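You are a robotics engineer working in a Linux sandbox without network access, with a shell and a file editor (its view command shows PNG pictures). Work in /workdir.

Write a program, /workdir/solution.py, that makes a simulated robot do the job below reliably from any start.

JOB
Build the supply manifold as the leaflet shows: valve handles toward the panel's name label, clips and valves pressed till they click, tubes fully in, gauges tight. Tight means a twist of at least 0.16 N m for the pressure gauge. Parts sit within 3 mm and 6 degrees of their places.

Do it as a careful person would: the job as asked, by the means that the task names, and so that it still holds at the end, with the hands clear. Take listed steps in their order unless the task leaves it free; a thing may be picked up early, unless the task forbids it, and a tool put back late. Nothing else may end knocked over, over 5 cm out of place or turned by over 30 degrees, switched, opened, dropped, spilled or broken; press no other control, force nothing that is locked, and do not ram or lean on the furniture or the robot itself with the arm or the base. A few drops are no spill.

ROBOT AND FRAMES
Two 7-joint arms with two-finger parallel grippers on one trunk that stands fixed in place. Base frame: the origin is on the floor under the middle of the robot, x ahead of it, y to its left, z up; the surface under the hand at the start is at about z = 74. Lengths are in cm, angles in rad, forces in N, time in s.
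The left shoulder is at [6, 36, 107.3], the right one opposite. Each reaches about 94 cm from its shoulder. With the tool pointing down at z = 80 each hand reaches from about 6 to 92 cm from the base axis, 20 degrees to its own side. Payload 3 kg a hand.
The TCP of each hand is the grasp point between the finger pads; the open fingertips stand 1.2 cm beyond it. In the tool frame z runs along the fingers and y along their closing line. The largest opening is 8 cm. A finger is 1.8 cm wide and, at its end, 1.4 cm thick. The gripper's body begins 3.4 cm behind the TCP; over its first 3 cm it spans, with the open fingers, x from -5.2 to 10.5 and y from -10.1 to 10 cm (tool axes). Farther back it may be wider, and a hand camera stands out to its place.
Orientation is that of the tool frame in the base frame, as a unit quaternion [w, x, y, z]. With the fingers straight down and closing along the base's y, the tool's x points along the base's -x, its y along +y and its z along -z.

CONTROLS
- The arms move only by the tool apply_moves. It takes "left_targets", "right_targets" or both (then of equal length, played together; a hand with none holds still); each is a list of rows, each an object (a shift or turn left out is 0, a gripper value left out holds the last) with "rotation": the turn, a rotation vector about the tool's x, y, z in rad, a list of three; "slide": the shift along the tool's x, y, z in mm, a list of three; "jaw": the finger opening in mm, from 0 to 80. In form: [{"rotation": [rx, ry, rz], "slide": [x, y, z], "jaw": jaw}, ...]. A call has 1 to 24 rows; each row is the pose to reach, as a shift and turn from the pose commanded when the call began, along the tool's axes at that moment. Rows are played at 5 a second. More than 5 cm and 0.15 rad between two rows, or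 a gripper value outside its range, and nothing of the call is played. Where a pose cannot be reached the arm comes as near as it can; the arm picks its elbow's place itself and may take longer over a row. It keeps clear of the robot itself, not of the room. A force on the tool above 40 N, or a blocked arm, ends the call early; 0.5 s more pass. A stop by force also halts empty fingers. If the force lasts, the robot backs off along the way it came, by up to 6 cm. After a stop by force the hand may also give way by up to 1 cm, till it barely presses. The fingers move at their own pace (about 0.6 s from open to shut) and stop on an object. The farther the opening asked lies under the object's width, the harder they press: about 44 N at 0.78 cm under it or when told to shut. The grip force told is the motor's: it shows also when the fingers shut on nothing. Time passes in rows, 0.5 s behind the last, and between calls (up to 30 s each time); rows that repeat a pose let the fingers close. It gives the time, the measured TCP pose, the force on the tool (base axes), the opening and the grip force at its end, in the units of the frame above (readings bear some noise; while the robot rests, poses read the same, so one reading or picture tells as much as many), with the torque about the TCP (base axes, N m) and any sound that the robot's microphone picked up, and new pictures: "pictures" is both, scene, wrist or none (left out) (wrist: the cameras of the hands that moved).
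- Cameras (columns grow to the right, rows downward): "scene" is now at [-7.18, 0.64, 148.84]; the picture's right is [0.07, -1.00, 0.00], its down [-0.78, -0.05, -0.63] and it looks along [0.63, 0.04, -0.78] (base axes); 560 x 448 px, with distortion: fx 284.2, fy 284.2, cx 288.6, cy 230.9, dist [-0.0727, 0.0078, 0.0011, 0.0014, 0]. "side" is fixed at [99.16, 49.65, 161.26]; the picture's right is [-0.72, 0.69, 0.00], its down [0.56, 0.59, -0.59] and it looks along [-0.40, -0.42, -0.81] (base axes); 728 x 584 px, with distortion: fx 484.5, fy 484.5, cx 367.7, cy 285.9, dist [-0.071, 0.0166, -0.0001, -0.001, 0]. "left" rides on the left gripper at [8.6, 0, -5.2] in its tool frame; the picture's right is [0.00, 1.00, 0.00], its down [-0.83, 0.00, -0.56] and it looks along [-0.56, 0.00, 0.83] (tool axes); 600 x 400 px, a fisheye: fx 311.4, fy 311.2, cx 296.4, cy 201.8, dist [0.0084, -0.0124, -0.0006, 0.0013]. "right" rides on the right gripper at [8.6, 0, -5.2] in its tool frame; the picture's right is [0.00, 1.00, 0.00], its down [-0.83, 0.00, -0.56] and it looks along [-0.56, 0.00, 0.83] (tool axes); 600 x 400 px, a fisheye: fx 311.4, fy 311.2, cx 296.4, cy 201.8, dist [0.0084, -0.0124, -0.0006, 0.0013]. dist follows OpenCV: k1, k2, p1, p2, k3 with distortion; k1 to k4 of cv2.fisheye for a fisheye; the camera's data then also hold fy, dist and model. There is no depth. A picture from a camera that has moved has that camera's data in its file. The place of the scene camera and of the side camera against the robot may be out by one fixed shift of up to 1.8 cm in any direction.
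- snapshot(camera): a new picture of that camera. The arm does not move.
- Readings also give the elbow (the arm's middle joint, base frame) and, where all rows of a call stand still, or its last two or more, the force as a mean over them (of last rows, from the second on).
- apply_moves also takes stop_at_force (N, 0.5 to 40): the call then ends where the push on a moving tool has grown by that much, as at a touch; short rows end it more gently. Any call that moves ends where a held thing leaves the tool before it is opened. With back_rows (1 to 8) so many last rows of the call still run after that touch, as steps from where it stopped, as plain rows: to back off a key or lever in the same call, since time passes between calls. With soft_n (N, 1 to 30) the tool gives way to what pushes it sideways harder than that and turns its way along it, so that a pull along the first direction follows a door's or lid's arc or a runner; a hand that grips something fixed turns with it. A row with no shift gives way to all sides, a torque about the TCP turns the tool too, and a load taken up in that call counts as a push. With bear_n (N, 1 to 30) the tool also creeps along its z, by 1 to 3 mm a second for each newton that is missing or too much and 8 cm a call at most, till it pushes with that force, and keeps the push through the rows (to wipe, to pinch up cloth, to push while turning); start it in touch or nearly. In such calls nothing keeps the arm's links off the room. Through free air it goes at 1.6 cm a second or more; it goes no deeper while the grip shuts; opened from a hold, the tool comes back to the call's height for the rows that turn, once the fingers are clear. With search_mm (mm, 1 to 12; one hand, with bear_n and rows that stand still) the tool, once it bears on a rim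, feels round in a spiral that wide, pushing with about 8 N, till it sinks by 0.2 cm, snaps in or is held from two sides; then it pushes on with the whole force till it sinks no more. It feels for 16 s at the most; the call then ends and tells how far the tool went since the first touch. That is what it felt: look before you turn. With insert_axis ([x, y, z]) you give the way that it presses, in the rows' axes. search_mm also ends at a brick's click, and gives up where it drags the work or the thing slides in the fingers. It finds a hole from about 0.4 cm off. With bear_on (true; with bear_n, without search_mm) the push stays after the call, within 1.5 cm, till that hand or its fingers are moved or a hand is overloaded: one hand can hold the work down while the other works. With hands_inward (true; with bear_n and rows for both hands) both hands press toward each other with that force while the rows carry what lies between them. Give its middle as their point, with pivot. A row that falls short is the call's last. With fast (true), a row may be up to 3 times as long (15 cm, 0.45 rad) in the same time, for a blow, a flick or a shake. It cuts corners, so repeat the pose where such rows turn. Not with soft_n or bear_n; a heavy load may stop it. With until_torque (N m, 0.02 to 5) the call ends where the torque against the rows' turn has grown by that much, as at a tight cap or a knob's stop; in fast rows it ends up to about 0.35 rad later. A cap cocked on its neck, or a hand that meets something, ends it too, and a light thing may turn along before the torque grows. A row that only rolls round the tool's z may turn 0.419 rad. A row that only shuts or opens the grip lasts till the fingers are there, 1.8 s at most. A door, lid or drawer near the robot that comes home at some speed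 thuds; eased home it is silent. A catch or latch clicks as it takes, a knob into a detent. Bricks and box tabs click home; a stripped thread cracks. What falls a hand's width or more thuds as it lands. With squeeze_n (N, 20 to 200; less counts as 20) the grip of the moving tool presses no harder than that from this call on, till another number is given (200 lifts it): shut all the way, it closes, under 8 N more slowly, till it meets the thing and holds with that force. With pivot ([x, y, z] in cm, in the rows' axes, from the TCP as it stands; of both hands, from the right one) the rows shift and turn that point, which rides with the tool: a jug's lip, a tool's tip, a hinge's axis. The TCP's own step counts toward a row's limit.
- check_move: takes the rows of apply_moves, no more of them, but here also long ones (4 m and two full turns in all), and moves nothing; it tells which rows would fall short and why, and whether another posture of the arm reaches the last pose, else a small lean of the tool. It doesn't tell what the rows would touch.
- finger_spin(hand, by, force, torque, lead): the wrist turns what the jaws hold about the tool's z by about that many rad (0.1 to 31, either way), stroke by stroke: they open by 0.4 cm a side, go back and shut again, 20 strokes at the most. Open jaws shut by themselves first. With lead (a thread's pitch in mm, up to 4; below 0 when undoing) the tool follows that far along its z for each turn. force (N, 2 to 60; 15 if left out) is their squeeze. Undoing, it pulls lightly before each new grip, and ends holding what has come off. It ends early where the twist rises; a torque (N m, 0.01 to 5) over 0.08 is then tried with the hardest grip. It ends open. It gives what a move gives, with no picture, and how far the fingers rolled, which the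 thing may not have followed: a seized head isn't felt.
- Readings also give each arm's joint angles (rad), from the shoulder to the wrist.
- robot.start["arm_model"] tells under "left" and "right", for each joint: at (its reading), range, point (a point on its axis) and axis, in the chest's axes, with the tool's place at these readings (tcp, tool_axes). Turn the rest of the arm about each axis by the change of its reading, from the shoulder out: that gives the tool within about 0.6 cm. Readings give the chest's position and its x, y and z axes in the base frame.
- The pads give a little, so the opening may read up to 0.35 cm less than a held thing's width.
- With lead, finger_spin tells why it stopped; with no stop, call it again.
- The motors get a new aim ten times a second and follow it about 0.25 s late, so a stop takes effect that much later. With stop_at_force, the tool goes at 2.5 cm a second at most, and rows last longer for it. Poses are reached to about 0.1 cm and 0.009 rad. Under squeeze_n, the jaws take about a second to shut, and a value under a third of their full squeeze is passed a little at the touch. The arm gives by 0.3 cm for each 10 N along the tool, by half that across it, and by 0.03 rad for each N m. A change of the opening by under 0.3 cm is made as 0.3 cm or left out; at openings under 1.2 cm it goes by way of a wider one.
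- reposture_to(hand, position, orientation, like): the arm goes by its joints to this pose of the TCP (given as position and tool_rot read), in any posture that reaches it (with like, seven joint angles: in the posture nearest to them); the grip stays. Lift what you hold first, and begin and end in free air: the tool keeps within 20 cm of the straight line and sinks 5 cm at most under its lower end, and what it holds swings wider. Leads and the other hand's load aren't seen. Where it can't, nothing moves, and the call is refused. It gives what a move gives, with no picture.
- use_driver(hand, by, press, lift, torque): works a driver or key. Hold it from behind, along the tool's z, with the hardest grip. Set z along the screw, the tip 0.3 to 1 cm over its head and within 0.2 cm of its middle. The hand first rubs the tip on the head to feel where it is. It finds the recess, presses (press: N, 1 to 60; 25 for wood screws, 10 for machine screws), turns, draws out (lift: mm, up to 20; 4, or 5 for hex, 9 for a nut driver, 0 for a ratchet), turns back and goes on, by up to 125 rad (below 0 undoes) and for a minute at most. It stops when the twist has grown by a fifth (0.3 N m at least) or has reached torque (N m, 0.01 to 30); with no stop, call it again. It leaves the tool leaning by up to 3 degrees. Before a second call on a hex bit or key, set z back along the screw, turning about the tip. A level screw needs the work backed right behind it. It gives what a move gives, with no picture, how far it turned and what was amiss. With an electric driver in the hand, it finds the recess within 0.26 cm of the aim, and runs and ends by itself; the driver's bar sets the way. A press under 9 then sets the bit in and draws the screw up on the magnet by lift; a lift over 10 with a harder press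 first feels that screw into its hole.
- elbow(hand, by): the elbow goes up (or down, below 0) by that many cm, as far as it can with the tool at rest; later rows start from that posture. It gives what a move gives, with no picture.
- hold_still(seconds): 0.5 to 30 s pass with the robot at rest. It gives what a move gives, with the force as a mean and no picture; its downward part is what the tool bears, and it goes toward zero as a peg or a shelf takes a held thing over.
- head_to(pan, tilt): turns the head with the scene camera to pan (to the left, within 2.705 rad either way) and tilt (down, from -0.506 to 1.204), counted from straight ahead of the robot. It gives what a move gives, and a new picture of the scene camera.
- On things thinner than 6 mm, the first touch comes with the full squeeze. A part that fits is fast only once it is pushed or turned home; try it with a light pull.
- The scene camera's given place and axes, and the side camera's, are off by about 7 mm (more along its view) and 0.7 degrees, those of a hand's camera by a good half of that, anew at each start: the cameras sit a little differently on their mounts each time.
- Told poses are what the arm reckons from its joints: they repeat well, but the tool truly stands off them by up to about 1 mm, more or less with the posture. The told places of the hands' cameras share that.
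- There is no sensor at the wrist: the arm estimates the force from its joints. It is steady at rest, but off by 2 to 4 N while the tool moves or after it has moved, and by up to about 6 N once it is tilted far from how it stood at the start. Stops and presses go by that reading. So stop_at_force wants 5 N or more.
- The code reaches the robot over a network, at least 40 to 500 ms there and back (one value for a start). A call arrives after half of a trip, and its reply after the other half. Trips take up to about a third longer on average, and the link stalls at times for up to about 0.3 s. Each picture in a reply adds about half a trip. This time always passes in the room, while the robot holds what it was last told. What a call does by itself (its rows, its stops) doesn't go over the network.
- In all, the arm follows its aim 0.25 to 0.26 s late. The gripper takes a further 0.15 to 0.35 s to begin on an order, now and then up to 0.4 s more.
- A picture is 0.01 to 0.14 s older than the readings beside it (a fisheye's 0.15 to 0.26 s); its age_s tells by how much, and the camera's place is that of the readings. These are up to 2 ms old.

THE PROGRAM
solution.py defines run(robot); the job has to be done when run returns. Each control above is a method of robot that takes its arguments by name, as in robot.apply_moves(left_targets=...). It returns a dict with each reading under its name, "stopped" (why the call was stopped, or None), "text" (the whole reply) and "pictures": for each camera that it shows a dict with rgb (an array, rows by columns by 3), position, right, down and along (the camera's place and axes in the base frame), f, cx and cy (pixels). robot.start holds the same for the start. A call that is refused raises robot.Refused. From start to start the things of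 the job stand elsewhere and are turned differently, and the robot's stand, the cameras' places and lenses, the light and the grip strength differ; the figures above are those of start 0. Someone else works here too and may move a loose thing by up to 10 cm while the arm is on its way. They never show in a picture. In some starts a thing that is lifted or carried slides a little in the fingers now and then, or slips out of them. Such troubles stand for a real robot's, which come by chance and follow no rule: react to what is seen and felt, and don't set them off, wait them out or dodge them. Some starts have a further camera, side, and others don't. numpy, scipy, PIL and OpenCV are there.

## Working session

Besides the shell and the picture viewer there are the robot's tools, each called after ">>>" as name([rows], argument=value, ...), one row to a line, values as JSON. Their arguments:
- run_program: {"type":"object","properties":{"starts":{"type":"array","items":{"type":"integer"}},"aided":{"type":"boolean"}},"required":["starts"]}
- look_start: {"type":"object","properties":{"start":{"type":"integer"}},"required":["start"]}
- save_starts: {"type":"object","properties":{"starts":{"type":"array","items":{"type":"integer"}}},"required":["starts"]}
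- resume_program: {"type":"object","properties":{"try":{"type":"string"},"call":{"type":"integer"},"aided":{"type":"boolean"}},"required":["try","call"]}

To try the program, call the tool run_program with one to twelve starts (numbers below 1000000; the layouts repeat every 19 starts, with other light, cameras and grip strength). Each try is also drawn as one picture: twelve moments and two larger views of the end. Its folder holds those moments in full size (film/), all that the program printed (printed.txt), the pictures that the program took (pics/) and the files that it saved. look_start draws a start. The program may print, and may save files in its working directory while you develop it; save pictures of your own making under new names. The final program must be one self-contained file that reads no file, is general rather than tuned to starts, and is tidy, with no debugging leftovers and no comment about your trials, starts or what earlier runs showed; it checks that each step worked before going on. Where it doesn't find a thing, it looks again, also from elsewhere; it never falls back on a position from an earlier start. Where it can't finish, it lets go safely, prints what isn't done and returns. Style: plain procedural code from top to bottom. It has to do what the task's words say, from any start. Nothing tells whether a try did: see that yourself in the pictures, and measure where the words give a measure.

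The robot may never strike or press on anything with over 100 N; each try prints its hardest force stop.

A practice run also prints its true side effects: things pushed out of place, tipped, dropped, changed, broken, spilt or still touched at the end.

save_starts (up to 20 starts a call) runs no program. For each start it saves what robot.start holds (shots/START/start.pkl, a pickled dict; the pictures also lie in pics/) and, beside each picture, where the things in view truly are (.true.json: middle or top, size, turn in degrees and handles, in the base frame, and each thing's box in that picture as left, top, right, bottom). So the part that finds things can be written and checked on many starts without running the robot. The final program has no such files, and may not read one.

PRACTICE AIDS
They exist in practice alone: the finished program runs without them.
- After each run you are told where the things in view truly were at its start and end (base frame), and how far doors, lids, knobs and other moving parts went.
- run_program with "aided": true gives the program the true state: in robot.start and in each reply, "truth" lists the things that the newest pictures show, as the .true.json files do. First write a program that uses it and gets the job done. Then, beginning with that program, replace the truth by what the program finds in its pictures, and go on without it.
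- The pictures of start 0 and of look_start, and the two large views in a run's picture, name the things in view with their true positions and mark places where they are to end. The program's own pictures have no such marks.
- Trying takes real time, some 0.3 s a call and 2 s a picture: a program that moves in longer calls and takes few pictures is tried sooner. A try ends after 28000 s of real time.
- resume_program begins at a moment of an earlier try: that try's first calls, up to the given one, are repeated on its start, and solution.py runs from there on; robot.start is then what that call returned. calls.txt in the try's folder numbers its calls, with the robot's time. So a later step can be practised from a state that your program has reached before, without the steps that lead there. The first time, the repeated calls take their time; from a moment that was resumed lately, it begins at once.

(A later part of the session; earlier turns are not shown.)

```bash
cd /workdir; cat src/g_grasp.py src/c_shapes.py
```

```text
# ---------------------------------------------------------------- choosing grasps

SLACK, STAND_OFF = 0.45, 10.0
WEIGHT = {"header": 6.0, "valve": 1.2, "gauge": 0.8, "tube": 0.1, "clip": 0.1}


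def pinches(kind):
    """Where a part may be pinched: poses in its frame whose y is the closing line. Symmetric twins are left out."""
    across, lengthwise = turn(X, math.pi / 2), turn(Z, math.pi / 2)
    if kind == "header":
        return np.concatenate([shift(x=np.array([-0.3, -1.5, 1.0, -3.0, 2.4, -4.5, 4.0, -5.7, 5.4])),
                               shift(x=np.array([-0.3, -5.7, 5.0])) @ across])
    if kind == "clip":
        along = shift(y=np.array([0, 1.2, 2.2]))
        return np.concatenate([shift(x=np.array([0, 0.45, 0.8])), along @ lengthwise, along @ across])
    if kind == "valve":
        return np.concatenate([combinations(shift(z=np.array([0, 0.9, 1.9, 2.5, 2.8])), ROUND[:12]), across[None]])
    return shift(z=np.array({"gauge": [1.1, -1.2], "tube": [0, 1.5, 2.7]}[kind]))


@functools.lru_cache(None)
def grasps_for(kind):
    """Tool poses in a part's frame at which the pads hold it well, with their widths and costs."""
    depths = {"clip": (0.3, 0.65, 0.85), "header": (0.3, 0.8, 1.3)}.get(kind, (0.3, 0.7))
    skin = surface(shape_of(kind, "red")["solids"], 0.15 if kind != "header" else 0.2)
    found = []
    for tool in combinations(pinches(kind), turn(Y, np.arange(24) * math.pi / 12), shift(z=-np.array(depths))):
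        x, y, z = place(inverse(tool), skin).T
        between = (np.abs(x) < 0.9) & (z > -0.55) & (z < 1.2)
        low, high = y[between].min(), y[between].max()
        beyond = np.abs(y - (low + high) / 2) - (high - low) / 2
        in_the_way = (np.abs(x) < 1.1) & (z < 1.4) & (beyond > np.where(z > -0.8, 0.12, 0.3))
        if in_the_way.any() or ((z < -3.15) & (np.abs(x) < 2.5)).any() or ((z < -4.2) & (np.abs(y) < 2)).any():
            continue
        patches = [np.stack([x, z], 1)[between & (np.abs(y - side) < 0.06)] for side in (low, high)]
        first, second = (patch.mean(0) for patch in patches)
        spread = min(np.sqrt(patch.var(0).sum()) for patch in patches)
        skew = norm(first - second) / (high - low)
        if spread > 0.2 and skew < 0.2 and max(first[1], second[1]) < 0.95:
            tool = tool @ shift(y=(low + high) / 2)
            centre = place(tool, [((first[0] + second[0]) / 2, 0, (first[1] + second[1]) / 2)])[0]
            cost = 0.25 / spread + 6 * skew + 0.04 * WEIGHT[kind] * norm(centre) / spread
            cost += 4 * (kind == "valve" and 3 < high - low < 5)
            found += [(way @ tool @ roll, high - low, way[:3, :3] @ centre, cost)
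                      for way in either_way_up(kind) for roll in ROUND[::12]]
    poses, widths, centres, costs = map(np.array, zip(*found))
    return SimpleNamespace(poses=poses, widths=widths, centres=centres, costs=costs)


FINGER_POINTS = surface(finger_shape(0)[3:], 0.3)
FINGER_COSTS, PALM_COSTS = (np.inf, 2.5, 0.8, 0.2, 0.05, 0), (np.inf, 5, 1.3, 0.45, 0.15, 0)


def finger_room(maps, tools, openings):
    """The margin that both open fingers keep."""
    sides = [tools @ flip @ shift(y=openings / 2) for flip in ROUND[::12]]
    return np.minimum(*[room_around(maps, side, FINGER_POINTS, above=0) for side in sides])


def hand_costs(tools, widths, maps, steepest=0.9):
    """For each arm: the cost of having the open hand at each pose, and of the last stretch there along its z."""
    openings = np.minimum(widths + 2 * SLACK, 8)
    lean = np.arccos(np.clip(-tools[:, 2, 2], -1, 1))
    costs = 1.5 * lean ** 2 + 0.3 * lean + 3 * np.abs(tools[:, 2, 1])
    alive = np.nonzero((lean < steepest) & (np.abs(tools[:, 2, 1]) < 0.55) & (widths > 0))[0]
    for back, share in ((0, 1.0), (2, 0.1), (4, 0.1)):
        there = tools[alive] @ shift(z=-back)
        fingers = np.interp(finger_room(maps, there, openings[alive]), (0, *MARGINS), FINGER_COSTS)
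        alive, there, fingers = (part[np.isfinite(fingers)] for part in (alive, there, fingers))
        costs[alive] += share * (fingers + np.interp(room_around(maps, there, PALM_POINTS), (0, *MARGINS), PALM_COSTS))
        alive = alive[np.isfinite(costs[alive])]
    found = {arm: np.full(len(tools), np.inf) for arm in ARMS}
    for arm in ARMS if len(alive) else ():
        found[arm][alive] = costs[alive] + strain(arm, tools[alive], maps)
    return found


def access(thing, where, usable=True, without=()):
    """For each arm, symmetric twin and grasp: the cost of the hand's place, with the part at `where`."""
    grasps, twins = grasps_for(thing.kind), SYMMETRIES[thing.kind]
    found = hand_costs(combinations(where @ twins, grasps.poses), np.tile(grasps.widths * usable, len(twins)),
                       obstacles([thing, *without]))
    return {arm: costs.reshape(len(twins), -1) for arm, costs in found.items()}


def strain(arm, tools, maps):
    """The cost of reaching poses: it grows toward the joints' ends and across the other arm's side."""
    angles, room = posture(arm, tools)
    reachable = (room > 0.06) & links_clear(maps, arm, angles)
    crossing = np.maximum(0, -SIDE[arm] * tools[:, 1, 3]) / 40
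    return np.where(reachable, 0.08 / np.maximum(room, 0.03) + crossing, np.inf)


def mountable(kind):
    """Which grasps can press a part home, or turn it, without twisting it in the fingers."""
    grasps = grasps_for(kind)
    if kind == "header":
        return np.abs(grasps.poses[:, 2, 1]) < 0.1
    centred = norm(grasps.centres[:, :2]) < (0.7 if kind == "valve" else 0.35)
    return centred & (grasps.poses[:, 2, 2] < -0.999) & (grasps.widths > 3) if kind == "gauge" else centred


def hand_balls(tools, widths):
    """Centres and radii of balls that lie within the hands."""
    fingers = np.array([(0, side * y, z) for side in (-1, 1) for y, z in ((0.75, 0.3), (1.4, -1.1), (1.7, -2.5))])
    body = np.array([(0, y, -5.6) for y in range(-8, 9, 2)] + [(0, y, -9) for y in (-7, -2.5, 2.5, 7)]
                    + [(-3.5, 0, -6.4), (9.3, 0, -6.4)])
    fingers = fingers + np.sign(fingers) * Y * widths[:, None, None] / 2
    centres = np.concatenate([place(tools, fingers), place(tools, body)], 1)
    return np.float32(centres), np.float32([0.4] * 6 + [2.3] * 9 + [3.0] * 4 + [1.8, 1.5])


def hands_apart(giver, giver_width, taker, taker_width):
    """How near two hands come while one takes over from the other; the poses are in the part's frame."""
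    nearest = np.inf
    for still, still_width, moving, moving_width in ((giver, giver_width, taker, taker_width),
                                                     (taker, taker_width, giver, giver_width)):
        solids = placed(still, np.concatenate([finger_shape(still_width), PALM]))
        fingers = place(ROUND[::12] @ shift(y=moving_width / 2 + SLACK), FINGER_POINTS[::5]).reshape(-1, 3)
        path = moving @ shift(z=-np.array([0, 1.5, 3.5]))
        nearest = min(nearest, distance_to(solids, place(path, PALM_POINTS[::4])).min(),
                      distance_to(solids, place(path, fingers)).min() + 1.0)
    return nearest


def meeting_pose(holds, maps):
    """A pose of the part, over the table, that both arms reach with their grasps; None if there is none."""
    first, second = (holds[arm][:3, 2] for arm in ARMS)
    between = frame((0, 0, 0), -(first + second) + 0.01 * holds["left"][:3, 0], second - first)
    chance = np.random.default_rng(0)
    count = 400
    turns = (turn(Z, math.pi / 2 + chance.uniform(-0.7, 0.7, count)) @ turn(Y, chance.uniform(-0.6, 0.6, count))
             @ turn(X, chance.uniform(-1, 1, count) * (1.2 if first @ second > -0.9 else math.pi)))
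    spots = np.stack([state.front + chance.uniform(12, 28, count), chance.uniform(-14, 14, count),
                      TABLE + chance.uniform(18, 34, count)], 1)
    poses = moved(turns @ inverse(between), spots)
    costs, angles = 0.05 * (spots[:, 2] - TABLE), {}
    for arm in ARMS:
        tools = poses @ holds[arm]
        angles[arm], room = posture(arm, tools)
        room = np.minimum(room, posture(arm, tools @ shift(z=-STAND_OFF))[1])
        clear = (room > 0.12) & links_clear(maps, arm, angles[arm])
        for back in (0, STAND_OFF):
            clear[clear] = room_around(maps, tools[clear] @ shift(z=-back), PALM_POINTS[::3], above=1.5) >= 2
        costs = costs + np.where(clear, 0.3 / np.maximum(room, 0.1) + np.maximum(0, tools[:, 2, 2]), np.inf)
    elbows = [link_balls(arm, angles[arm])[:, :8] for arm in ARMS]
    costs[norm(elbows[0][:, :, None] - elbows[1][:, None]).min((1, 2)) < 22] = np.inf
    return poses[costs.argmin()] if np.isfinite(costs.min()) else None


def best_few(costs, count):
    order = np.argsort(costs, kind="stable")[:count]
    return order[np.isfinite(costs[order])]


def plan_handover(kind, giver, offers, offer_widths, offer_costs, wishes, limit=np.inf):
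    """The best way for the other arm to take a part over; `wishes` are the costs of its grasps after that."""
    grasps, twins, maps = grasps_for(kind), SYMMETRIES[kind], obstacles()
    offered, wished = best_few(offer_costs, 250), best_few(wishes, 240 // len(twins))
    if not len(offered) or not len(wished) or offer_costs.min() + wishes.min() > limit:
        return None
    takes = combinations(twins, grasps.poses[wished])
    giving, radii = hand_balls(offers[offered], offer_widths[offered])
    taking = hand_balls(takes, np.tile(grasps.widths[wished], len(twins)) + SLACK)[0]
    rough = np.array([(cdist(balls, taking.reshape(-1, 3)) - radii[:, None]).min(0) for balls in giving])
    rough = (rough.reshape(len(offered), len(takes), -1) - radii).min(2)
    costs = offer_costs[offered, None] + np.tile(wishes[wished], len(twins)) + np.interp(rough, (1.2, 2.6), (1.5, 0))
    costs[(offers[offered, :3, 2] @ takes[:, :3, 2].T > 0.6) | (rough < 1.2)] = np.inf
    best = None
    for pair in best_few(costs.ravel(), 150):
        one, two = np.unravel_index(pair, costs.shape)
        if costs[one, two] > limit - 0.3:
            break
        offer, wish = offered[one], wished[two % len(wished)]
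        room = hands_apart(offers[offer], offer_widths[offer], takes[two], grasps.widths[wish])
        cost = costs[one, two] + (np.interp(room, (1.25, 1.6, 2.2), (1.5, 0.4, 0)) if room > 1.25 else np.inf)
        meeting = meeting_pose({giver: offers[offer], OTHER[giver]: takes[two]}, maps) if cost < limit else None
        if meeting is not None:
            limit = cost
            best = SimpleNamespace(cost=cost, offer=offer, grasp=takes[two], width=grasps.widths[wish],
                                   index=wish, meeting=meeting, room=room)
    return best


def wishes_for(thing, goal, mounting):
    """For each arm and grasp, the cost of bringing a part to its goal."""
    found = access(thing, goal, mountable(thing.kind) if mounting else True)
    return {arm: (2 if mounting else 1) * costs.min(0) + grasps_for(thing.kind).costs for arm, costs in found.items()}


def plan_pick(kind, picks, wishes):
    """The arm and the grasp with which to pick a part up, with a handover only where that is needed."""
    grasps, plans = grasps_for(kind), []
    for arm, costs in picks.items():
        twin, index = np.unravel_index((costs + wishes[arm]).argmin(), costs.shape)
        plans.append((costs[twin, index] + wishes[arm][index], arm, twin, index, None))
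    for arm, costs in picks.items():
        limit = min(plan[0] for plan in plans) - HANDOVER_COST
        way = plan_handover(kind, arm, grasps.poses, grasps.widths, costs.min(0) + grasps.costs, wishes[OTHER[arm]], limit)
        if way:
            plans.append((way.cost + HANDOVER_COST, arm, costs[:, way.offer].argmin(), way.offer, way))
    cost, arm, twin, index, way = min(plans, key=lambda plan: plan[0])
    return SimpleNamespace(cost=cost, arm=arm, grasp=SYMMETRIES[kind][twin] @ grasps.poses[index],
                           width=grasps.widths[index], way=way)


HANDOVER_COST, DETOUR_COST = 3.5, 3.0


def parking_poses(thing, turns):
    """Poses at which a part, turned one of these ways, could be set down on level ground; the roomiest first."""
    heights = height_map([thing])
    highest, lowest = cv2.dilate(heights, disc(6)), cv2.erode(heights, disc(6))
    spots = np.stack(np.meshgrid(state.front + np.arange(6, 50, 1.5), np.arange(state.right + 8, state.left - 8, 1.5)), -1)
    spots = np.pad(spots.reshape(-1, 2), ((0, 0), (0, 1)))
    tall, low = (ndimage.distance_transform_edt(heights < TABLE + level)[cells_of(spots)] * CELL for level in (4.5, 1.5))
    reach = norm(spots[:, None, :2] - [model.points[0, :2] for model in state.model.values()])
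    costs = (0.5 * np.maximum(13 - tall, 0) + 0.5 * np.maximum(7 - low, 0) + 0.2 * np.maximum(reach.min(1) - 66, 0)
             + 0.015 * reach.max(1) + 0.3 * np.maximum(state.front + 11 - spots[:, 0], 0))
    poses = []
    for turned in combinations(ROUND[::3], turns):
        points = place(turned, thing.points)
        cells = cells_of(spots[:, None] + points[::1 + len(points) // 60])
        level = (highest[cells].max(1) - lowest[cells].min(1) < 0.05) & (heights[cells_of(spots)] < TABLE + 1)
        level &= spots[:, 0] + points[:, 0].min() > state.front + 3
        poses.append((moved(turned, spots + Z * (heights[cells_of(spots)] - points[:, 2].min())[:, None])[level], costs[level]))
    poses, costs = map(np.concatenate, zip(*poses))
    order = np.argsort(costs + np.random.default_rng(0).uniform(0, 0.05, len(costs)))
    return poses[order], costs[order]


def lying_turn(thing, where):
    """How a part that is turned like `where` comes to lie on level ground; a valve rolls onto its handle."""
    turned = levelled(thing, where)
    if thing.kind == "valve" and abs(turned[2, 2]) < 0.5:
        rolls = turned @ turn(Z, np.arange(0, 1.8, 0.02)[:, None] * [1, -1]).reshape(-1, 4, 4)
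        return rolls[np.abs(rolls[:, 2, 1] - 0.36).argsort(kind="stable")[:4].min()]
    return turned


def plan_parking(thing, picks, wishes=None, away_from=None):
    """A pick and a free place for a part, from which it can go on as wished."""
    upright = [np.eye(4)] if wishes else []
    poses, costs = parking_poses(thing, [lying_turn(thing, thing.pose)] + upright)
    if away_from is not None:
        costs = costs + np.maximum(17 - norm(poses[:, :2, 3] - away_from[:2]), 0)
    best = SimpleNamespace(cost=np.inf)
    for _ in range(14 if any(np.isfinite(cost).any() for cost in picks.values()) and len(poses) else 0):
        spot, crowding = poses[costs.argmin()], costs.min()
        near = norm(poses[:, :2, 3] - spot[:2, 3]) < 9
        costs = costs + near * (0.3 + 1.2 * (np.abs(poses[:, 2, :3] - spot[2, :3]).max(1) < 0.1) + 9 * (gap(poses, spot)[1] < 0.3))
        onward = plan_pick(thing.kind, access(thing, spot), wishes).cost if wishes else 0.3 * crowding
        if onward < best.cost:
            plan = plan_pick(thing.kind, picks, wishes_for(thing, spot, False))
            plan.cost, plan.thing, plan.goal, plan.mounting = plan.cost + onward + DETOUR_COST, thing, spot, False
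            best = min(best, plan, key=lambda plan: plan.cost)
        if best.cost < 14 - 6 * (not wishes):
            break
    return best


def plan_clearing(thing, wishes):
    """A plan to set aside a loose part that stands in the hand's way to this one."""
    near = [other for other in neighbours(thing, 6) if other.kind in PARTS and not other.mounted]
    near = sorted(near, key=lambda other: norm(other.pose[:2, 3] - thing.pose[:2, 3]) - other.pose[2, 3])[:5]
    best = SimpleNamespace(cost=np.inf)
    for count in (1, 2, 3):
        gains = [(min((costs + grasps_for(thing.kind).costs + np.minimum(wishes[arm], 5)).min() for arm, costs
                      in access(thing, thing.pose, without=group).items()), group)
                 for group in itertools.combinations(near, count) if best.cost > 4 + 6 * count]
        for onward, group in sorted(gains, key=lambda gain: gain[0])[:2]:
            for blocker in group if onward + 5 * count < best.cost else ():
                plan = plan_parking(blocker, access(blocker, blocker.pose), away_from=thing.pose[:3, 3])
                plan.cost += onward + 5 * (count - 1)
                best = min(best, plan, key=lambda plan: plan.cost)
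    return best


def plan_step(candidates, seat):
    """The next pick toward getting one of the candidates onto the seat: straight there, or to a free place first."""
    wishes = wishes_for(candidates[0], seat, True)
    picks, plans = [access(thing, thing.pose) for thing in candidates], []
    for thing, own in zip(candidates, picks):
        plan = plan_pick(thing.kind, own, wishes)
        plan.thing, plan.goal, plan.mounting = thing, seat, True
        plans.append(plan)
    for thing, own in zip(candidates, picks):
        if min(plan.cost for plan in plans) > (9 if plans[-1].cost > 14 or len(plans) == len(picks) else 14):
            plans.append(plan_parking(thing, own, wishes))
    for thing in candidates:
        if min(plan.cost for plan in plans) > (14 if len(plans) > 2 * len(picks) else 10):
            plans.append(plan_clearing(thing, wishes))
    return min(plans, key=lambda plan: plan.cost)
# ---------------------------------------------------------------- shapes of the parts and of the hand

COLOURS = ("green", "wood", "brass", "copper", "red", "blue", "black", "white", "other")
SOLID = np.dtype([("pose", float, (4, 4)), ("half", float, 3), ("round", bool), ("colour", int)])

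TABLE = 74.0
BOARD, PANEL = 0.9, 1.85
ROW = {"red": 5.0, "blue": -3.8}
SADDLE, PIN = 12.2, 2.06
STUBS, NIPPLE = (-8.4, -3.0, 2.4), 8.0
LEAN = 0.52
PEG, PEGS = 0.45, np.array([(x, y, 0) for x in (4, -2) for y in (-10.5, -3.5, 3.5)] + [(-0.4, 11, 0)])


def box(centre, size, colour="other", turned=np.eye(4)):
    return shift(*centre) @ turned, np.array(size) / 2, False, COLOURS.index(colour)


def rod(centre, radius, length, colour="other", turned=np.eye(4)):
    return shift(*centre) @ turned, (radius, radius, length / 2), True, COLOURS.index(colour)


def panel_shape(colour):
    solids = [box((0, 0, PANEL / 2), (32.85, 18.85, PANEL), "wood"), box((0, -8.5, PANEL), (12, 1.4, 0.04), "white")]
    for colour, row in ROW.items():
        solids.append(box((0, row - 2.8, PANEL), (7, 1.6, 0.04), colour))
        for end in (-1, 1):
            solids.append(box((end * SADDLE, row, 2.24), (2.0, 5.6, 0.78), colour))
            solids.append(box((end * 14.51, row, 2.95), (0.76, 2.38, 2.2), colour))
            for side in (-1, 1):
                solids.append(rod((end * SADDLE, row + side * PIN, 4.1), 0.49, 2.94, colour))
                solids.append(rod((end * SADDLE, row + side * PIN, 6.13), 0.27, 1.14))
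    return solids


def board_shape(colour):
    return [box((0, 0, BOARD / 2), (23.85, 29.85, BOARD), "wood")]


def leaflet_shape(colour):
    return [box((0, 0, 15), (0.3, 42, 30), "white")]


def header_shape(colour):
    solids = [box((0, 0, 0), (26.3, 2.9, 2.9), "brass"), rod((NIPPLE, 0, 2.15), 0.6, 1.4, "brass")]
    solids += [box((end * 13.55, 0, 0), (0.8, 2.75, 2.75), colour) for end in (-1, 1)]
    for along in STUBS:
        solids += [rod((along, 0, 1.67), 1.22, 0.45, "brass"), rod((along, 0, 2.83), 0.77, 1.88, "copper"),
                   rod((along, 0, 3.78), 0.59, 0.04, "black")]
    return solids


def clip_shape(colour):
    return [box((0, 0, 0), (1.8, 5.8, 1.18), "black")]


def gauge_shape(colour):
    return [rod((0, 0, 1.03), 2.08, 1.68, "black"), rod((0, 0, 2.04), 1.87, 0.34, "black"),
            rod((0, 0, 2.22), 1.82, 0.04, "white"), rod((0, 0, -0.98), 1.04, 2.35, "brass")]


def valve_shape(colour):
    return [rod((0, 0, 0), 1.3, 5.2, "brass"), rod((0, 0, 0), 1.38, 1.8, "brass"), rod((0, 0, 2.78), 1.25, 0.36, "black"),
            rod((0, 0, -2.78), 1.25, 0.36, "black"), rod((0, -1.7, 0), 0.38, 0.8, "brass", turn(X, math.pi / 2)),
            box((0, -2.35, 0), (0.85, 0.6, 3.25), colour)]


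def tube_shape(colour):
    return [rod((0, 0, 0), 0.79, 7.5, colour)]


SHAPES = {"panel": panel_shape, "board": board_shape, "leaflet": leaflet_shape, "header": header_shape,
          "clip": clip_shape, "gauge": gauge_shape, "valve": valve_shape, "tube": tube_shape}

PARTS = ("header", "tube", "gauge", "valve", "clip")
ROUND = turn(Z, np.arange(24) * math.pi / 12)
SYMMETRIES = {"header": ROUND[:1], "clip": ROUND[::12], "gauge": ROUND, "valve": ROUND[:1], "tube": ROUND}

# These parts look alike either way up, but are made to go on one way only.
REVERSIBLE, FLIP = ("clip", "valve", "tube"), turn(Y, math.pi)


def either_way_up(kind):
    return np.array([np.eye(4), FLIP][:1 + (kind in REVERSIBLE)])


PALM = np.array([box((0, 0, -4.9), (4.4, 20.6, 3.0)), box((0, 0, -9.0), (6.0, 20.8, 5.2)),
                 box((-4.0, 0, -6.5), (2.5, 3.4, 4.0)), box((9.3, 0, -6.4), (2.6, 2.6, 2.6), turned=turn(Y, -0.6)),
                 box((5.6, 0, -8.0), (7.0, 1.0, 1.0), turned=turn(Y, -0.4)), box((0, 0, -13.5), (6.4, 19, 4.4)),
                 rod((0, 0, -19), 4.6, 16)], SOLID)


def finger_shape(opening):
    solids = []
    for side in (-1, 1):
        solids += [box((0, side * (opening / 2 + 0.73), 0.3), (1.8, 1.46, 1.8)),
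                   box((0, side * (opening / 2 + 1.4), -1.1), (2.0, 1.4, 1.0)),
                   box((0, side * (opening / 2 + 1.7), -2.5), (2.1, 1.9, 1.8))]
    return np.array(solids, SOLID)


def placed(where, solids, grown=0.0):
    solids = solids.copy()
    solids["pose"] = where @ solids["pose"]
    solids["half"] += grown
    return solids


def surface(solids, spacing):
    """Points on the solids' surfaces, edges included."""
    points = []
    for solid in solids:
        half = solid["half"]
        ticks = [np.linspace(-reach, reach, 1 + math.ceil(2 * reach / spacing)) for reach in half]
        if solid["round"]:
            rings = [(half[0], z) for z in ticks[2]]
            rings += [(radius, end * half[2]) for radius in ticks[0][:-1] if radius >= 0 for end in (-1, 1)]
            own = np.array([(radius * math.cos(angle), radius * math.sin(angle), z) for radius, z in rings
                            for angle in np.linspace(0, 2 * math.pi, 2 + int(7 * radius / spacing))[:-1]])
        else:
            own = np.stack(np.meshgrid(*ticks), -1).reshape(-1, 3)
            own = own[(np.abs(own) > half - 1e-9).any(1)]
        points.append(place(solid["pose"], own))
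    return np.concatenate(points)


def distance_to(solids, points):
    """Distance from points (..., 3) to the nearest solid; below 0 inside."""
    flat, back = np.float32(points).reshape(-1, 3).T, np.float32(inverse(solids["pose"]))
    own = np.abs(back[:, :3, :3] @ flat + back[:, :3, 3:])
    own[solids["round"], 0], own[solids["round"], 1] = np.hypot(*own[solids["round"], :2].swapaxes(0, 1)), 0
    beyond = own - np.float32(solids["half"])[..., None]
    distances = np.sqrt((np.maximum(beyond, 0) ** 2).sum(1)) + np.minimum(beyond.max(1), 0)
    return distances.min(0).reshape(np.shape(points)[:-1])


def cast(solids, origins, rays):
    """For unit rays: the distance to the first solid that each meets, and its index (-1: none)."""
    origins = np.broadcast_to(origins, rays.shape)
    centres = solids["pose"][:, :3, 3]
    ahead = rays @ centres.T - (rays * origins).sum(1)[:, None]
    apart = (centres ** 2).sum(1) - 2 * origins @ centres.T + (origins ** 2).sum(1)[:, None] - ahead ** 2
    ray, index = np.nonzero(apart < (solids["half"] ** 2).sum(1))
    axes, half, is_round = solids["pose"][index, :3, :3], solids["half"][index], solids["round"][index]
    start = np.einsum("ni,nij->nj", origins[ray] - centres[index], axes)
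    way = np.einsum("ni,nij->nj", rays[ray], axes) + 1e-12
    middle, reach = -start / way, half / np.abs(way)
    slope = (way[:, :2] ** 2).sum(1)
    closest = -(start[:, :2] * way[:, :2]).sum(1) / slope
    inside = (half[:, 0] ** 2 - ((start[:, :2] + closest[:, None] * way[:, :2]) ** 2).sum(1)) / slope
    middle[is_round, :2] = closest[is_round, None]
    reach[is_round, :2] = (np.sign(inside) * np.sqrt(np.abs(inside)))[is_round, None]
    enter, leave = (middle - reach).max(1), (middle + reach).min(1)
    hits = np.nonzero((enter < leave) & (enter > 0))[0]
    hits = hits[np.argsort(-enter[hits])]
    depth, first = np.full(len(rays), np.inf), np.full(len(rays), -1)
    depth[ray[hits]], first[ray[hits]] = enter[hits], index[hits]
    return depth, first


def rims(solids, spacing):
    """Points on the solids' sharp edges, with the edge's direction, its two faces' normals and its solid."""
    found, owners = [], []
    for index, solid in enumerate(solids):
        half, own = solid["half"], []
        if solid["round"]:
            for angle in np.linspace(0, 2 * math.pi, max(12, int(6.3 * half[0] / spacing)), endpoint=False):
                out = math.cos(angle) * X + math.sin(angle) * Y
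                own += [(half * (out + cap), np.cross(Z, out), out, cap) for cap in (Z, -Z)]
        else:
            for along, first, second in ((X, Y, Z), (Y, Z, X), (Z, X, Y)):
                count = round(2 * half @ along / spacing)
                for step, one, two in itertools.product(range(count), (first, -first), (second, -second)):
                    own.append((half * (along * ((2 * step + 1) / count - 1) + one + two), along, one, two))
        own = np.reshape(own, (-1, 4, 3)) @ solid["pose"][:3, :3].T
        own[:, 0] += solid["pose"][:3, 3]
        found.append(own)
        owners += [index] * len(own)
    return np.concatenate(found), np.array(owners)


@functools.lru_cache(None)
def shape_of(kind, colour):
    solids = np.array(SHAPES[kind](colour), SOLID)
    size = (norm(solids["pose"][:, :3, 3]) + norm(solids["half"])).max()
    spacing = 0.25 if size < 8 else 0.5
    return dict(solids=solids, size=size, spacing=spacing, rims=rims(solids, spacing),
                dense=surface(solids, 0.18), points=surface(solids, 2 * spacing))


def new_thing(kind, colour, where):
    return SimpleNamespace(kind=kind, colour=colour, pose=where, mounted=False, top_known=False,
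                           **shape_of(kind, colour))


PALM_POINTS = np.concatenate([surface(PALM[:5], 0.8), surface(PALM[5:], 1.5)])
```

```bash
cd /workdir; cat src/i_work.py src/x_dev.py
```

```text
# ---------------------------------------------------------------- picking up, handing over, setting down

def holder():
    return next(iter(state.holds), None)


def slack_opening(width):
    return min(width + 2 * SLACK, 8.0)


def shut_on(arm, thing, width):
    """Closes the fingers on a part, and checks by their opening that they have it."""
    set_jaws(arm, 0)
    set_jaws(arm, 0)
    if not width - 0.45 < opening(arm) < width + 0.3:
        raise Setback(f"the {arm} fingers did not close on the {thing.kind} as they should")


def take_hold(arm, thing, grasp, width):
    state.holds = {arm: SimpleNamespace(thing=thing, grasp=grasp, width=width, correction=np.eye(4), doubtful=False, tries=0)}
    thing.pose = tool_pose(arm) @ inverse(grasp)


def withdraw(arm, width, distance=5.0):
    """Opens the fingers and draws them straight back."""
    state.holds.pop(arm, None)
    set_jaws(arm, slack_opening(width))
    for reach in (distance, distance / 2):
        if follow(arm, joints(arm), (tool_pose(arm) @ shift(z=-np.linspace(0, reach, 5)))[None])[1][0] > 0:
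            return glide(arm, tool_pose(arm) @ shift(z=-reach), 1.0)


def pick(plan):
    arm, thing, jaw = plan.arm, plan.thing, slack_opening(plan.width)
    above = thing.pose @ plan.grasp @ shift(z=-4)
    for lookout in (moved(above, 10 * Z), moved(above, 6 * Z)):
        if posture(arm, lookout[None])[1][0] > 0.05:
            travel(arm, lookout, jaw)
            check_surroundings([look(arm)], thing)
            break
    travel(arm, thing.pose @ plan.grasp @ shift(z=-4), jaw)
    check_surroundings([look(arm)], thing)
    try:
        glide(arm, thing.pose @ plan.grasp @ shift(z=-np.array([3.0, 0.0])), 0.5, stop_at_force=9)
        shut_on(arm, thing, plan.width)
        take_hold(arm, thing, plan.grasp, plan.width)
        glide(arm, moved(tool_pose(arm), 4 * Z), 0.6, stop_at_force=14 + 2 * WEIGHT[thing.kind])
    except Setback:
        forget([thing])
        withdraw(arm, plan.width)
        raise
    fit_held(arm, [look(arm)])


def hand_over(giver, way):
    taker, hold = OTHER[giver], state.holds[giver]
    thing = hold.thing
    if arms_apart(giver, posture(giver, (way.meeting @ hold.grasp)[None])[0], joints(taker)[None])[0] < 6:
        travel(taker, rest_pose(taker))
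    travel(giver, way.meeting @ hold.grasp)
    travel(taker, thing.pose @ way.grasp @ shift(z=-STAND_OFF), slack_opening(way.width))
    glide(taker, thing.pose @ way.grasp @ shift(z=-5), 1.0)
    try:
        fit_held(giver, [look(giver), look(taker)])
        if hands_apart(hold.grasp, hold.width, way.grasp, way.width) < 1.1:
            raise Setback(f"the {thing.kind} has shifted in the fingers")
        glide(taker, thing.pose @ way.grasp @ shift(z=-np.array([3.5, 0.0])), 0.5, stop_at_force=9)
        shut_on(taker, thing, way.width)
    except Setback:
        withdraw(taker, way.width, STAND_OFF)
        raise
    take_hold(taker, thing, way.grasp, way.width)
    withdraw(giver, hold.width, STAND_OFF)
    fit_held(taker, [look(taker)])
    travel(giver, rest_pose(giver))


def best_twin(arm, goal):
    """The cost of bringing the held part to the goal as it is gripped, and the goal's twin for which that holds."""
    hold = state.holds[arm]
    goals = goal @ SYMMETRIES[hold.thing.kind]
    costs = hand_costs(goals @ hold.grasp, np.full(len(goals), hold.width), obstacles(), steepest=1.0)[arm]
    return costs.min(), SYMMETRIES[hold.thing.kind][costs.argmin()]


def bring_within_grasp(goal, mounting, change_hands):
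    """Hands the held part over if its grasp does not suit the goal, and has the goal's nearest twin stand for it."""
    for _ in range(2):
        arm = holder()
        hold = state.holds[arm]
        cost, twin = best_twin(arm, goal)
        if np.isfinite(cost) and not change_hands:
            hold.thing.pose, hold.grasp = hold.thing.pose @ inverse(twin), twin @ hold.grasp
            return arm
        way = plan_handover(hold.thing.kind, arm, hold.grasp[None], np.array([hold.width]), np.zeros(1),
                            wishes_for(hold.thing, goal, mounting)[OTHER[arm]])
        if way is None and not np.isfinite(cost):
            break
        if way:
            hand_over(arm, way)
        change_hands = False
    raise Setback(f"the {hold.thing.kind} is not gripped in a way that suits its place")


def set_down(arm, goal):
    hold = state.holds[arm]
    travel(arm, moved(goal @ hold.grasp, 4 * Z))
    fit_held(arm, [look(arm)])
    glide(arm, moved(goal @ hold.grasp, 1.0 * Z), 0.8)
    play(arm, paced(np.array([tool_pose(arm), *[moved(goal @ hold.grasp, -0.05 * Z)] * 2]), 0.25), stop_at_force=7)
    withdraw(arm, hold.width, 4.0)
    forget(astray([look(arm)], [hold.thing], [hold.thing]))


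def get_rid_of_load():
    """Sets the held part down at any free place, in any way that its grasp allows."""
    arm = holder()
    hold = state.holds[arm]
    rests = [lying_turn(hold.thing, hold.thing.pose), lying_turn(hold.thing, DOWN @ inverse(hold.grasp)), np.eye(4)]
    poses, costs = parking_poses(hold.thing, rests)
    poses, costs = poses[:6000:3], costs[:6000:3]
    costs = costs + hand_costs(poses @ hold.grasp, np.full(len(poses), hold.width), obstacles(), steepest=1.1)[arm]
    if not np.isfinite(costs).any():
        raise Setback(f"there is no place to set the {hold.thing.kind} down")
    set_down(arm, poses[costs.argmin()])


# ---------------------------------------------------------------- mounting

# How high over its seat a part first meets it, and how high it may be stopped once it has found the way in.
ENTRY = {"header": 3.9, "clip": 1.0, "gauge": 1.05, "valve": 1.8, "tube": 1.9}
ENTERED = {"header": 0.45, "clip": 0.55, "gauge": 0.8, "valve": 0.9, "tube": 0.9}
CLICKING = ("clip", "valve")
FULL_PUSH, GIVE = 32.0, np.array([0.015, 0.015, 0.045])


def leaflet_steps():
    """The leaflet's steps in their order: each part, what it goes on, and its place on that and on the panel."""
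    def step(kind, colour, on, *position):
        offset = shift(*position)
        return SimpleNamespace(kind=kind, colour=colour, on=on, offset=offset, home=on.home @ offset, part=None)
    panel = SimpleNamespace(part=state.panel, home=np.eye(4))
    headers = [step("header", colour, panel, 0, row, 4.28) for colour, row in ROW.items()]
    steps = headers + [step("clip", None, panel, end * SADDLE, row, 6.33) for row in ROW.values() for end in (-1, 1)]
    steps += [step("gauge", None, header, NIPPLE, 0, 3.92) for header in headers]
    for header in headers:
        valves = [step("valve", header.colour, header, along, 0, 5.0) for along in STUBS[::-1]]
        steps += valves + [step("tube", header.colour, valve, 0, 0, 4.7) for valve in valves]
    return steps


def seat_of(step):
    """Where a step's part belongs: upright, and square to the panel."""
    return pose((step.on.part.pose @ step.offset)[:3, 3], state.panel.pose[:3, :3])


def height_over_seat(thing, step):
    return thing.pose[2, 3] - seat_of(step)[2, 3]


def fit_seat(step, views):
    if not fit_panel(views, 0.3):
        state.lost.append(state.panel)
        raise Setback("the panel is no longer where it was")
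    if step.on.part.mounted:
        astray(views, [step.on.part], [step.on.part])


def line_up(arm, step):
    """Brings the held part right over its seat, by sight of both."""
    hold = state.holds[arm]
    travel(arm, moved(seat_of(step) @ hold.grasp, (ENTRY[step.kind] + 3) * Z))
    for attempt in range(5):
        views = [look(arm)]
        fit_seat(step, views)
        fit_held(arm, views)
        if attempt < 3 and hold.doubtful or attempt == 0 and hold.tries > 1:
            views += side_views(arm)
            fit_seat(step, views)
            fit_held(arm, views)
        aim = moved(seat_of(step), (ENTRY[step.kind] + 0.5) * Z)
        distance, angle = gap(hold.thing.pose, aim)
        if distance < 0.08 and angle * hold.thing.size < 0.1:
            break
        glide(arm, aim @ hold.grasp, 0.5, stop_at_force=9)


def nudge(arm, offset, rows=2):
    """Shifts the pose that the hand is told to hold, along the base's axes."""
    if play(arm, [moved(tool_pose(arm), offset)] * rows)["stopped"]:
        raise Setback(f"the {arm} hand was stopped ({state.reply['stopped']})")


def press(arm, free, lowest):
    """Pushes down step by step, with the sideways load kept off, till it clicks, bears in full or gets too low.

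    `free` is the hand's force reading in the air. Tells whether the full push was reached.
    """
    clicks, borne = state.clicks, 0
    for _ in range(12):
        push = force(arm) - free
        borne += push[2] > FULL_PUSH - 3
        if state.clicks > clicks or borne > 1 or tool_pose(arm)[2, 3] < lowest:
            break
        nudge(arm, (push - min(push[2] + 8, FULL_PUSH) * Z) * GIVE)
    return borne > 0


def ease_off(arm, free):
    """Takes the push off the hand."""
    for _ in range(4):
        if norm(force(arm) - free) > 3.5:
            nudge(arm, (force(arm) - free) * GIVE * 0.85)


def push_in(arm, step):
    """Lowers the held part onto its seat, feels for the way in if it catches, and presses it home.

    Tells whether the grip bore the full push.
    """
    thing, free, clicks = state.holds[arm].thing, force(arm), state.clicks
    seated = moved(tool_pose(arm), -height_over_seat(thing, step) * Z)
    play(arm, paced(np.array([tool_pose(arm), moved(seated, -0.1 * Z)]), 0.3), stop_at_force=8)
    if height_over_seat(thing, step) > ENTERED[step.kind]:
        play(arm, [tool_pose(arm)] * 15, bear_n=10, search_mm=4, insert_axis=(-tool_pose(arm)[2, :3]).tolist())
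    pressing = step.kind in REVERSIBLE and height_over_seat(thing, step) < ENTERED[step.kind] and state.clicks == clicks
    borne = pressing and press(arm, free, seated[2, 3] - 0.5)
    ease_off(arm, free)
    fit_held(arm, [look(arm)])
    if state.clicks == clicks and height_over_seat(thing, step) > ENTERED[step.kind] + 0.05:
        raise Setback(f"the {step.kind} did not go in")
    return borne


def push_from_above(arm, thing):
    """Presses on the top of a part with the shut fingers."""
    top = thing.pose[:3, 3] + Z * np.abs(thing.points[:, 2]).max()
    tools = combinations(shift(*top), ROUND, turn(Y, np.array([0, 0.25, -0.25])), DOWN, shift(z=-1.2))
    costs = hand_costs(tools, np.full(len(tools), 0.1), obstacles([thing]))[arm] + 0.1 * gap(tool_pose(arm), tools)[1]
    if np.isfinite(costs.min()):
        touch = tools[costs.argmin()]
        travel(arm, moved(touch, 3 * Z), 0)
        glide(arm, moved(touch, 0.8 * Z), 0.8, 0, stop_at_force=9)
        free = force(arm)
        play(arm, paced(np.array([tool_pose(arm), moved(touch, -0.2 * Z)]), 0.25), stop_at_force=8)
        press(arm, free, touch[2, 3] - 1.5)
        ease_off(arm, free)
        glide(arm, moved(tool_pose(arm), 4 * Z), 1.0)


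def tighten(arm):
    """Lets go of the gauge, takes the hand onto its axis and spins it tight; tells whether it got tight."""
    hold = state.holds.pop(arm)
    socket = place(hold.thing.pose, [-1.9 * Z])[0]
    set_jaws(arm, hold.width + 1.4)
    glide(arm, frame(socket + 3.3 * Z, -Z, tool_pose(arm)[:3, 0]), 0.3, stop_at_force=9)
    for _ in range(8):
        if command("finger_spin", hand=arm, by=31, force=15, torque=0.3, lead=1.5)["stopped"]:
            break
    return bool(state.reply["stopped"]) and opening(arm) > hold.width


def sits_on_seat(thing, step, views):
    """Fits a part that was let go at its seat; tells whether it is there."""
    fit_panel(views, 0.3)
    loosely = prior(thing, thing.pose, thing.pose, [0.1, 0.1, 0.3, 0.02, 0.02, 0.05])
    thing.support, thing.border = support(refine(views, [thing], neighbours(thing), (14, 10, 7, 5, 4, 3), [loosely]))
    distance, angle = gap(seat_of(step) @ SYMMETRIES[thing.kind], thing.pose)
    return thing.support > 0.3 and distance.min() < 0.35 and (angle.min() < 0.09 or thing.kind in ("tube", "gauge"))


def mount(arm, step):
    hold, clicks = state.holds[arm], state.clicks
    thing = hold.thing
    if step.kind == "gauge":
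        travel(OTHER[arm], rest_pose(OTHER[arm]))
    try:
        line_up(arm, step)
        borne = push_in(arm, step)
    except Setback:
        glide(arm, moved(tool_pose(arm), 3 * Z), 0.6)
        raise
    tight = step.kind == "gauge" and tighten(arm)
    withdraw(arm, hold.width)
    if step.kind == "gauge":
        thing.pose = seat_of(step)
    if state.clicks == clicks and (step.kind in CLICKING or step.kind == "tube" and not borne):
        push_from_above(arm, thing)
    seated = sits_on_seat(thing, step, [look(arm)])
    if not seated and state.clicks == clicks:
        seated = sits_on_seat(thing, step, look_round(thing.pose[:3, 3]))
    if state.clicks > clicks or seated and (tight or step.kind in ("header", "tube")):
        thing.pose, thing.home, thing.mounted, step.part = seat_of(step), step.home, True, thing
    elif seated and step.kind in CLICKING:
        thing.pose, thing.top_known = thing.pose @ FLIP, True
        raise Setback(f"the {step.kind} does not click, so it has to be turned over")
    else:
        if thing.support < SURE:
            forget([thing])
        raise Setback(f"the {step.kind} does not sit as it should")


# ---------------------------------------------------------------- the job

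def recover(step):
    """After a setback: notes a part that has left the fingers, and finds what is lost."""
    for arm, hold in list(state.holds.items()):
        set_jaws(arm, 0)
        if opening(arm) < hold.width - 0.6:
            state.holds.pop(arm)
            forget([hold.thing])
    if state.lost:
        search([new_thing(step.kind, step.colour, seat_of(step))])


def in_the_way(step):
    """The loose parts that lie on the panel at or near a step's seat, the nearest first."""
    seat = place(seat_of(step), shape_of(step.kind, step.colour)["points"])[:, :2]
    found = [(cdist(seat, place(thing.pose, thing.points)[:, :2]).min(), thing) for thing in loose_parts()
             if thing.pose[2, 3] > TABLE + PANEL + 0.4 and height_map(loose_parts())[cells_of(thing.pose[:3, 3])] > TABLE + 1.5]
    return [thing for distance, thing in sorted(found, key=lambda entry: entry[0]) if distance < 3]


def next_pick(step):
    """The plan for the next pick: what lies in the way comes first."""
    candidates = [thing for thing in loose_parts() if (thing.kind, thing.colour) == (step.kind, step.colour)]
    for valve in candidates:
        if valve.kind == "valve" and not valve.top_known and abs(valve.pose[2, 2]) < 0.6:
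            tell_ends(valve)
    for thing in in_the_way(step):
        if among(thing, candidates):
            plan = plan_step([thing], seat_of(step))
        else:
            plan = plan_parking(thing, access(thing, thing.pose))
        if np.isfinite(plan.cost):
            return plan
    plan = plan_step(candidates, seat_of(step)) if candidates else None
    if plan is None or not np.isfinite(plan.cost):
        forget(candidates)
        search([new_thing(step.kind, step.colour, seat_of(step))])
        raise Setback(f"found no {step.kind} that can be taken")
    return plan


def advance(step):
    """One pick toward a step: its part is mounted, or a part is set down where it helps."""
    if state.holds:
        hold, goal, mounting, change_hands = state.holds[holder()], seat_of(step), True, False
        if (hold.thing.kind, hold.thing.colour) != (step.kind, step.colour) or hold.tries > 1 or not state.mounting:
            return get_rid_of_load()
    else:
        plan = next_pick(step)
        state.mounting = plan.mounting
        pick(plan)
        goal, mounting, change_hands = plan.goal, plan.mounting, bool(plan.way)
    state.holds[holder()].tries += 1
    arm = bring_within_grasp(goal, mounting, change_hands)
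    if mounting:
        mount(arm, step)
    else:
        set_down(arm, goal)


def accomplish(step):
    for _ in range(14):
        try:
            recover(step)
            advance(step)
        except Setback as setback:
            print("Setback:", setback)
        if step.part:
            return True
    return False


def begin(robot):
    state.robot, state.reply, state.clicks = robot, robot.start, 0
    state.model = {arm: read_arm_model(arm) for arm in ARMS}
    state.mount = {camera: np.eye(4) for camera in (*ARMS, "scene")}
    state.gain, state.holds, state.things, state.lost, state.pegs = {}, {}, [], [], []
    state.ground = np.full(CELLS, UNSEEN, np.float32)
    state.ground[cells_of(np.array([64.0, 0]))[0]:] = 103
    for arm in ARMS:
        glide(arm, moved(tool_pose(arm), Z * max(0, 108 - tool_pose(arm)[2, 3])), 4.0)
    for arm in ARMS:
        travel(arm, rest_pose(arm), 8)


def run(robot):
    begin(robot)
    survey()
    state.steps = leaflet_steps()
    for step in state.steps:
        if not accomplish(step):
            break
    for arm in ARMS:
        travel(arm, rest_pose(arm))


# ---- dev helpers
import pickle, time, traceback, os, resource
DEV = SimpleNamespace(calls=0, views=[], truth=None)
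def true_error(t,axes=np.eye(3)):
    if not DEV.truth: return ''
    c=place(t.pose,[{'panel':(0,0,3.35),'header':(0,0,1.15),'valve':(0,-0.65,0)}.get(t.kind,(0,0,0))])[0]
    L=[x for x in DEV.truth if t.kind in x['name'] and norm(c-x['centre'])<5]
    if not L: return ' T?'
    x=min(L,key=lambda x:norm(c-x['centre'])); yaw=math.degrees(math.atan2(t.pose[1,0],t.pose[0,0])); tilt=math.degrees(math.acos(np.clip(t.pose[2,2],-1,1)))
    return f" T[err {np.round((c-x['centre'])@axes,2)} dyaw {(yaw-x['yaw']+180)%360-180:.0f} tilt {tilt:.0f}/{x['tilt']} z {x['centre'][2]}]"
def log(*a):
    with open('log.txt','a') as f: f.write(' '.join(map(str,a))+'\n')
def sp(T):
    return f"{np.round(T[:3,3],2)} r{np.round(np.degrees(turn_vector(T)),1)}"
class Counted:
    def __init__(s,r): s.r=r
    def __getattr__(s,k):
        v=getattr(s.r,k)
        if k in ('start','Refused'): return v
        def f(**a):
            DEV.calls+=1
            r=v(**a)
            if k=='snapshot': DEV.truth=r.get('truth')
            return r
        return f
_command=command
def command(control,**a):
    r=_command(control,**a)
    arms=[k for k in ARMS if k+'_targets' in a or a.get('hand')==k]
    extra=[l for l in r['text'].split('\n') if not any(l.startswith(k) for k in ('left_','right_','clock','chest','head','left joints allow','right joints allow'))]
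    opts={k:(np.round(v,2).tolist() if isinstance(v,list) else v) for k,v in a.items() if 'targets' not in k and k!='hand'}
    for arm in arms or ['left']:
        rows=a.get(arm+'_targets')
        last='' if not rows else f"{len(rows)}r {np.round(rows[-1]['slide'],1)} {np.round(norm(np.array(rows[-1]['rotation'])),2)} j{np.round(rows[-1].get('jaw',-1))}"
        log(f"  #{DEV.calls} {r['clock']:.1f} {control[:5]} {arm[0]} {last} {opts or ''} -> p={r[arm+'_position']} F={r.get(arm+'_mean force',r[arm+'_wrist_force'])} M={r[arm+'_wrist_torque']} o={opening(arm)} g={r[arm+'_gripper_force']} | {' / '.join(extra)}")
    return r
def light(things): return [{k:v for k,v in vars(t).items() if k not in ('solids','size','spacing','rims','dense','points')} for t in things]
_look=look
def look(arm):
    v=_look(arm); v.n=DEV.calls+1
    log(f"  #{DEV.calls} look {arm} pic {v.n}")
    with open('views.pkl','ab') as f:
        pickle.dump(dict(n=v.n,arm=arm,hands=v.hands,loads=[([t is l for t in state.things].index(True),s) for l,s in v.loads],things=light(state.things),mount=dict(state.mount),
          truth=DEV.truth,tool={a:tool_pose(a) for a in ARMS},holds={a:([t is h.thing for t in state.things].index(True),h.grasp,h.width) for a,h in state.holds.items()}),f)
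    return v
_refine=refine
def refine(views,things,*a,**k):
    found=_refine(views,things,*a,**k)
    if len(views)<=2 and OVERLAYS:
        for e in found:
            im=np.sqrt(e.view.light).clip(0,255).astype(np.uint8); im=cv2.resize(im,None,fx=2,fy=2,interpolation=cv2.INTER_CUBIC)
            c,r=project(e.view,e.points)
            for x,y,o,q in zip(c,r,e.offsets,e.clear):
                col=(255,0,255) if q<0.15 else (0,255,0) if abs(o)<0.8 else (255,255,0) if o>0 else (0,255,255)
                cv2.circle(im,(int(((x+0.5)*2-0.5)*16),int(((y+0.5)*2-0.5)*16)),20,col,-1,cv2.LINE_AA,4)
            cv2.imwrite(f"o{e.view.n:04d}_{things[0].kind if len(things)==1 else 'all'}.jpg",im[...,::-1])
    return found
def traced(name,after=None,before=None):
    inner=globals()[name]
    def outer(*a,**k):
        b=before(*a,**k) if before else None
        try: r=inner(*a,**k)
        except Setback as e:
            log(f'!! {name}: {e}'); raise
        if after: log(f'{name}:',after(b,r,*a,**k))
        return r
    globals()[name]=outer
traced('fit_held',lambda b,r,arm,views:f"{state.holds[arm].thing.kind} sup {state.holds[arm].thing.support:.2f} moved in tool {sp(inverse(state.holds[arm].grasp)@b)} now {sp(state.holds[arm].thing.pose)}{' DOUBT'*bool(state.holds[arm].doubtful)}{true_error(state.holds[arm].thing,tool_pose(arm)[:3,:3])}",lambda arm,views:state.holds[arm].grasp)
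traced('fit_panel',lambda b,r,*a:f"sup {state.panel.support:.2f}/{state.panel.border:.0f} moved {sp(inverse(b)@state.panel.pose)}",lambda *a:state.panel.pose)
traced('astray',lambda b,r,views,things,upd=():' '.join(f"{t.kind[0]}{getattr(t,'support',-1):.2f}/{getattr(t,'border',0):.0f}" for t in things if best_views(views,t,1))+' | '+' '.join(sp(moved(t.pose@inverse(pose(rotation=p[:3,:3])),-p[:3,3])) for t,p in zip(upd,b) if t)+f' GONE {[(t.kind,np.round(t.pose[:3,3],1)) for t in r]}'*bool(r),lambda views,things,upd=():[t.pose if t else None for t in upd])
traced('plan_step',lambda b,p,c,seat:f"{time.process_time()-b:.1f}s cost {p.cost:.1f}"+(f" {p.thing.kind} at {sp(p.thing.pose)} {p.arm} w{p.width:.2f} grasp {sp(p.grasp)} lean {np.degrees(np.arccos(np.clip(-(p.thing.pose@p.grasp)[2,2],-1,1))):.0f} way {p.way and (sp(p.way.grasp),round(float(p.way.room),1))} mounting {p.mounting} goal {sp(p.goal)}" if np.isfinite(p.cost) else ''),lambda *a:time.process_time())
traced('mount',lambda b,r,arm,step:f"DONE {step.kind} off seat {sp(inverse(seat_of(step))@step.part.pose)} in panel {sp(inverse(state.panel.pose)@step.part.pose)} t={state.reply['clock']}")
traced('sits_on_seat',lambda b,r,t,step,views:f"{r} sup {t.support:.2f}/{t.border:.0f} off {sp(inverse(seat_of(step))@t.pose)}{true_error(t)} panel{true_error(state.panel)}")
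traced('handle_offset',lambda b,r,views,t:f"{r:.3f} views {[v.n for v in views]} {true_error(t)}")
traced('tighten',lambda b,r,*a:(r,state.reply['stopped'])); traced('press',lambda b,r,*a:r); traced('push_in'); traced('push_from_above',lambda *a:'DONE'); traced('side_views',lambda b,r,*a:len(r)); traced('tell_ends'); traced('next_pick'); traced('bring_within_grasp'); traced('get_rid_of_load',lambda *a:'DONE')
traced('hand_over',lambda *a:'DONE',lambda giver,way:log('handover',giver,sp(way.meeting),'take',sp(way.grasp),way.width,way.room))
traced('search',lambda *a:f'lacking {lacking()}')
traced('set_down',lambda *a:'DONE'); traced('pick',lambda *a:'DONE'); traced('line_up',lambda *a:'DONE'); traced('travel')
traced('survey',lambda *a:f'cpu {time.process_time():.0f} lacking {lacking()}\n'+'\n'.join(f"   {t.kind} {t.colour} {sp(t.pose)} {getattr(t,'support',0):.2f}" for t in state.things)+f"\n mounts {[sp(m) for m in state.mount.values()]}")
def checkpoint():
    d={k:v for k,v in vars(state).items() if k not in ('robot','reply','things','panel','steps','holds','lost','model','ground')}
    idx=lambda t:None if t is None else [t is o for o in state.things].index(True)
    d.update(things=light(state.things),panel=idx(state.panel),parts=[idx(s.part) for s in state.steps],ground=cv2.imencode('.png',np.round((state.ground-70)*100).astype(np.uint16))[1],
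             holds={a:dict(vars(h),thing=idx(h.thing)) for a,h in state.holds.items()},model=state.model)
    pickle.dump(d,open(f'state{DEV.calls:04d}.pkl','wb')); log(f'== checkpoint {DEV.calls}')
def restore(d):
    vars(state).update(d); state.lost=[]; state.things=[]
    for t in d['things']:
        n=new_thing(t['kind'],t['colour'],t['pose']); vars(n).update(t); state.things.append(n)
    state.panel=state.things[d['panel']]; state.steps=leaflet_steps()
    for s,i in zip(state.steps,d['parts']): s.part=None if i is None else state.things[i]
    state.holds={a:SimpleNamespace(**dict(h,thing=state.things[h['thing']])) for a,h in d['holds'].items()}
    state.ground=(cv2.imdecode(d['ground'],-1)/100+70).astype(np.float32)
traced('advance',None,lambda step:checkpoint())
def run(robot):
    np.set_printoptions(linewidth=250,suppress=True,legacy='1.25')
    robot=Counted(robot)
    try:
        if RESUME:
            import base64
            restore(pickle.loads(base64.b64decode(RESUME))); state.robot,state.reply=robot,robot.start; DEV.calls=RESUME_CALL
        else:
            begin(robot); survey(); state.steps=leaflet_steps()
        dev_job()
        for arm in ARMS: travel(arm,rest_pose(arm))
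        print('done',sum(bool(s.part) for s in state.steps))
    except Exception: print(traceback.format_exc()); log(traceback.format_exc())
    print('clock',state.reply['clock'],'cpu',round(time.process_time()),'MB',resource.getrusage(0).ru_maxrss//1000)
def dev_job():
    for i in ORDER or range(20):
        if not state.steps[i].part and not accomplish(state.steps[i]): break
```

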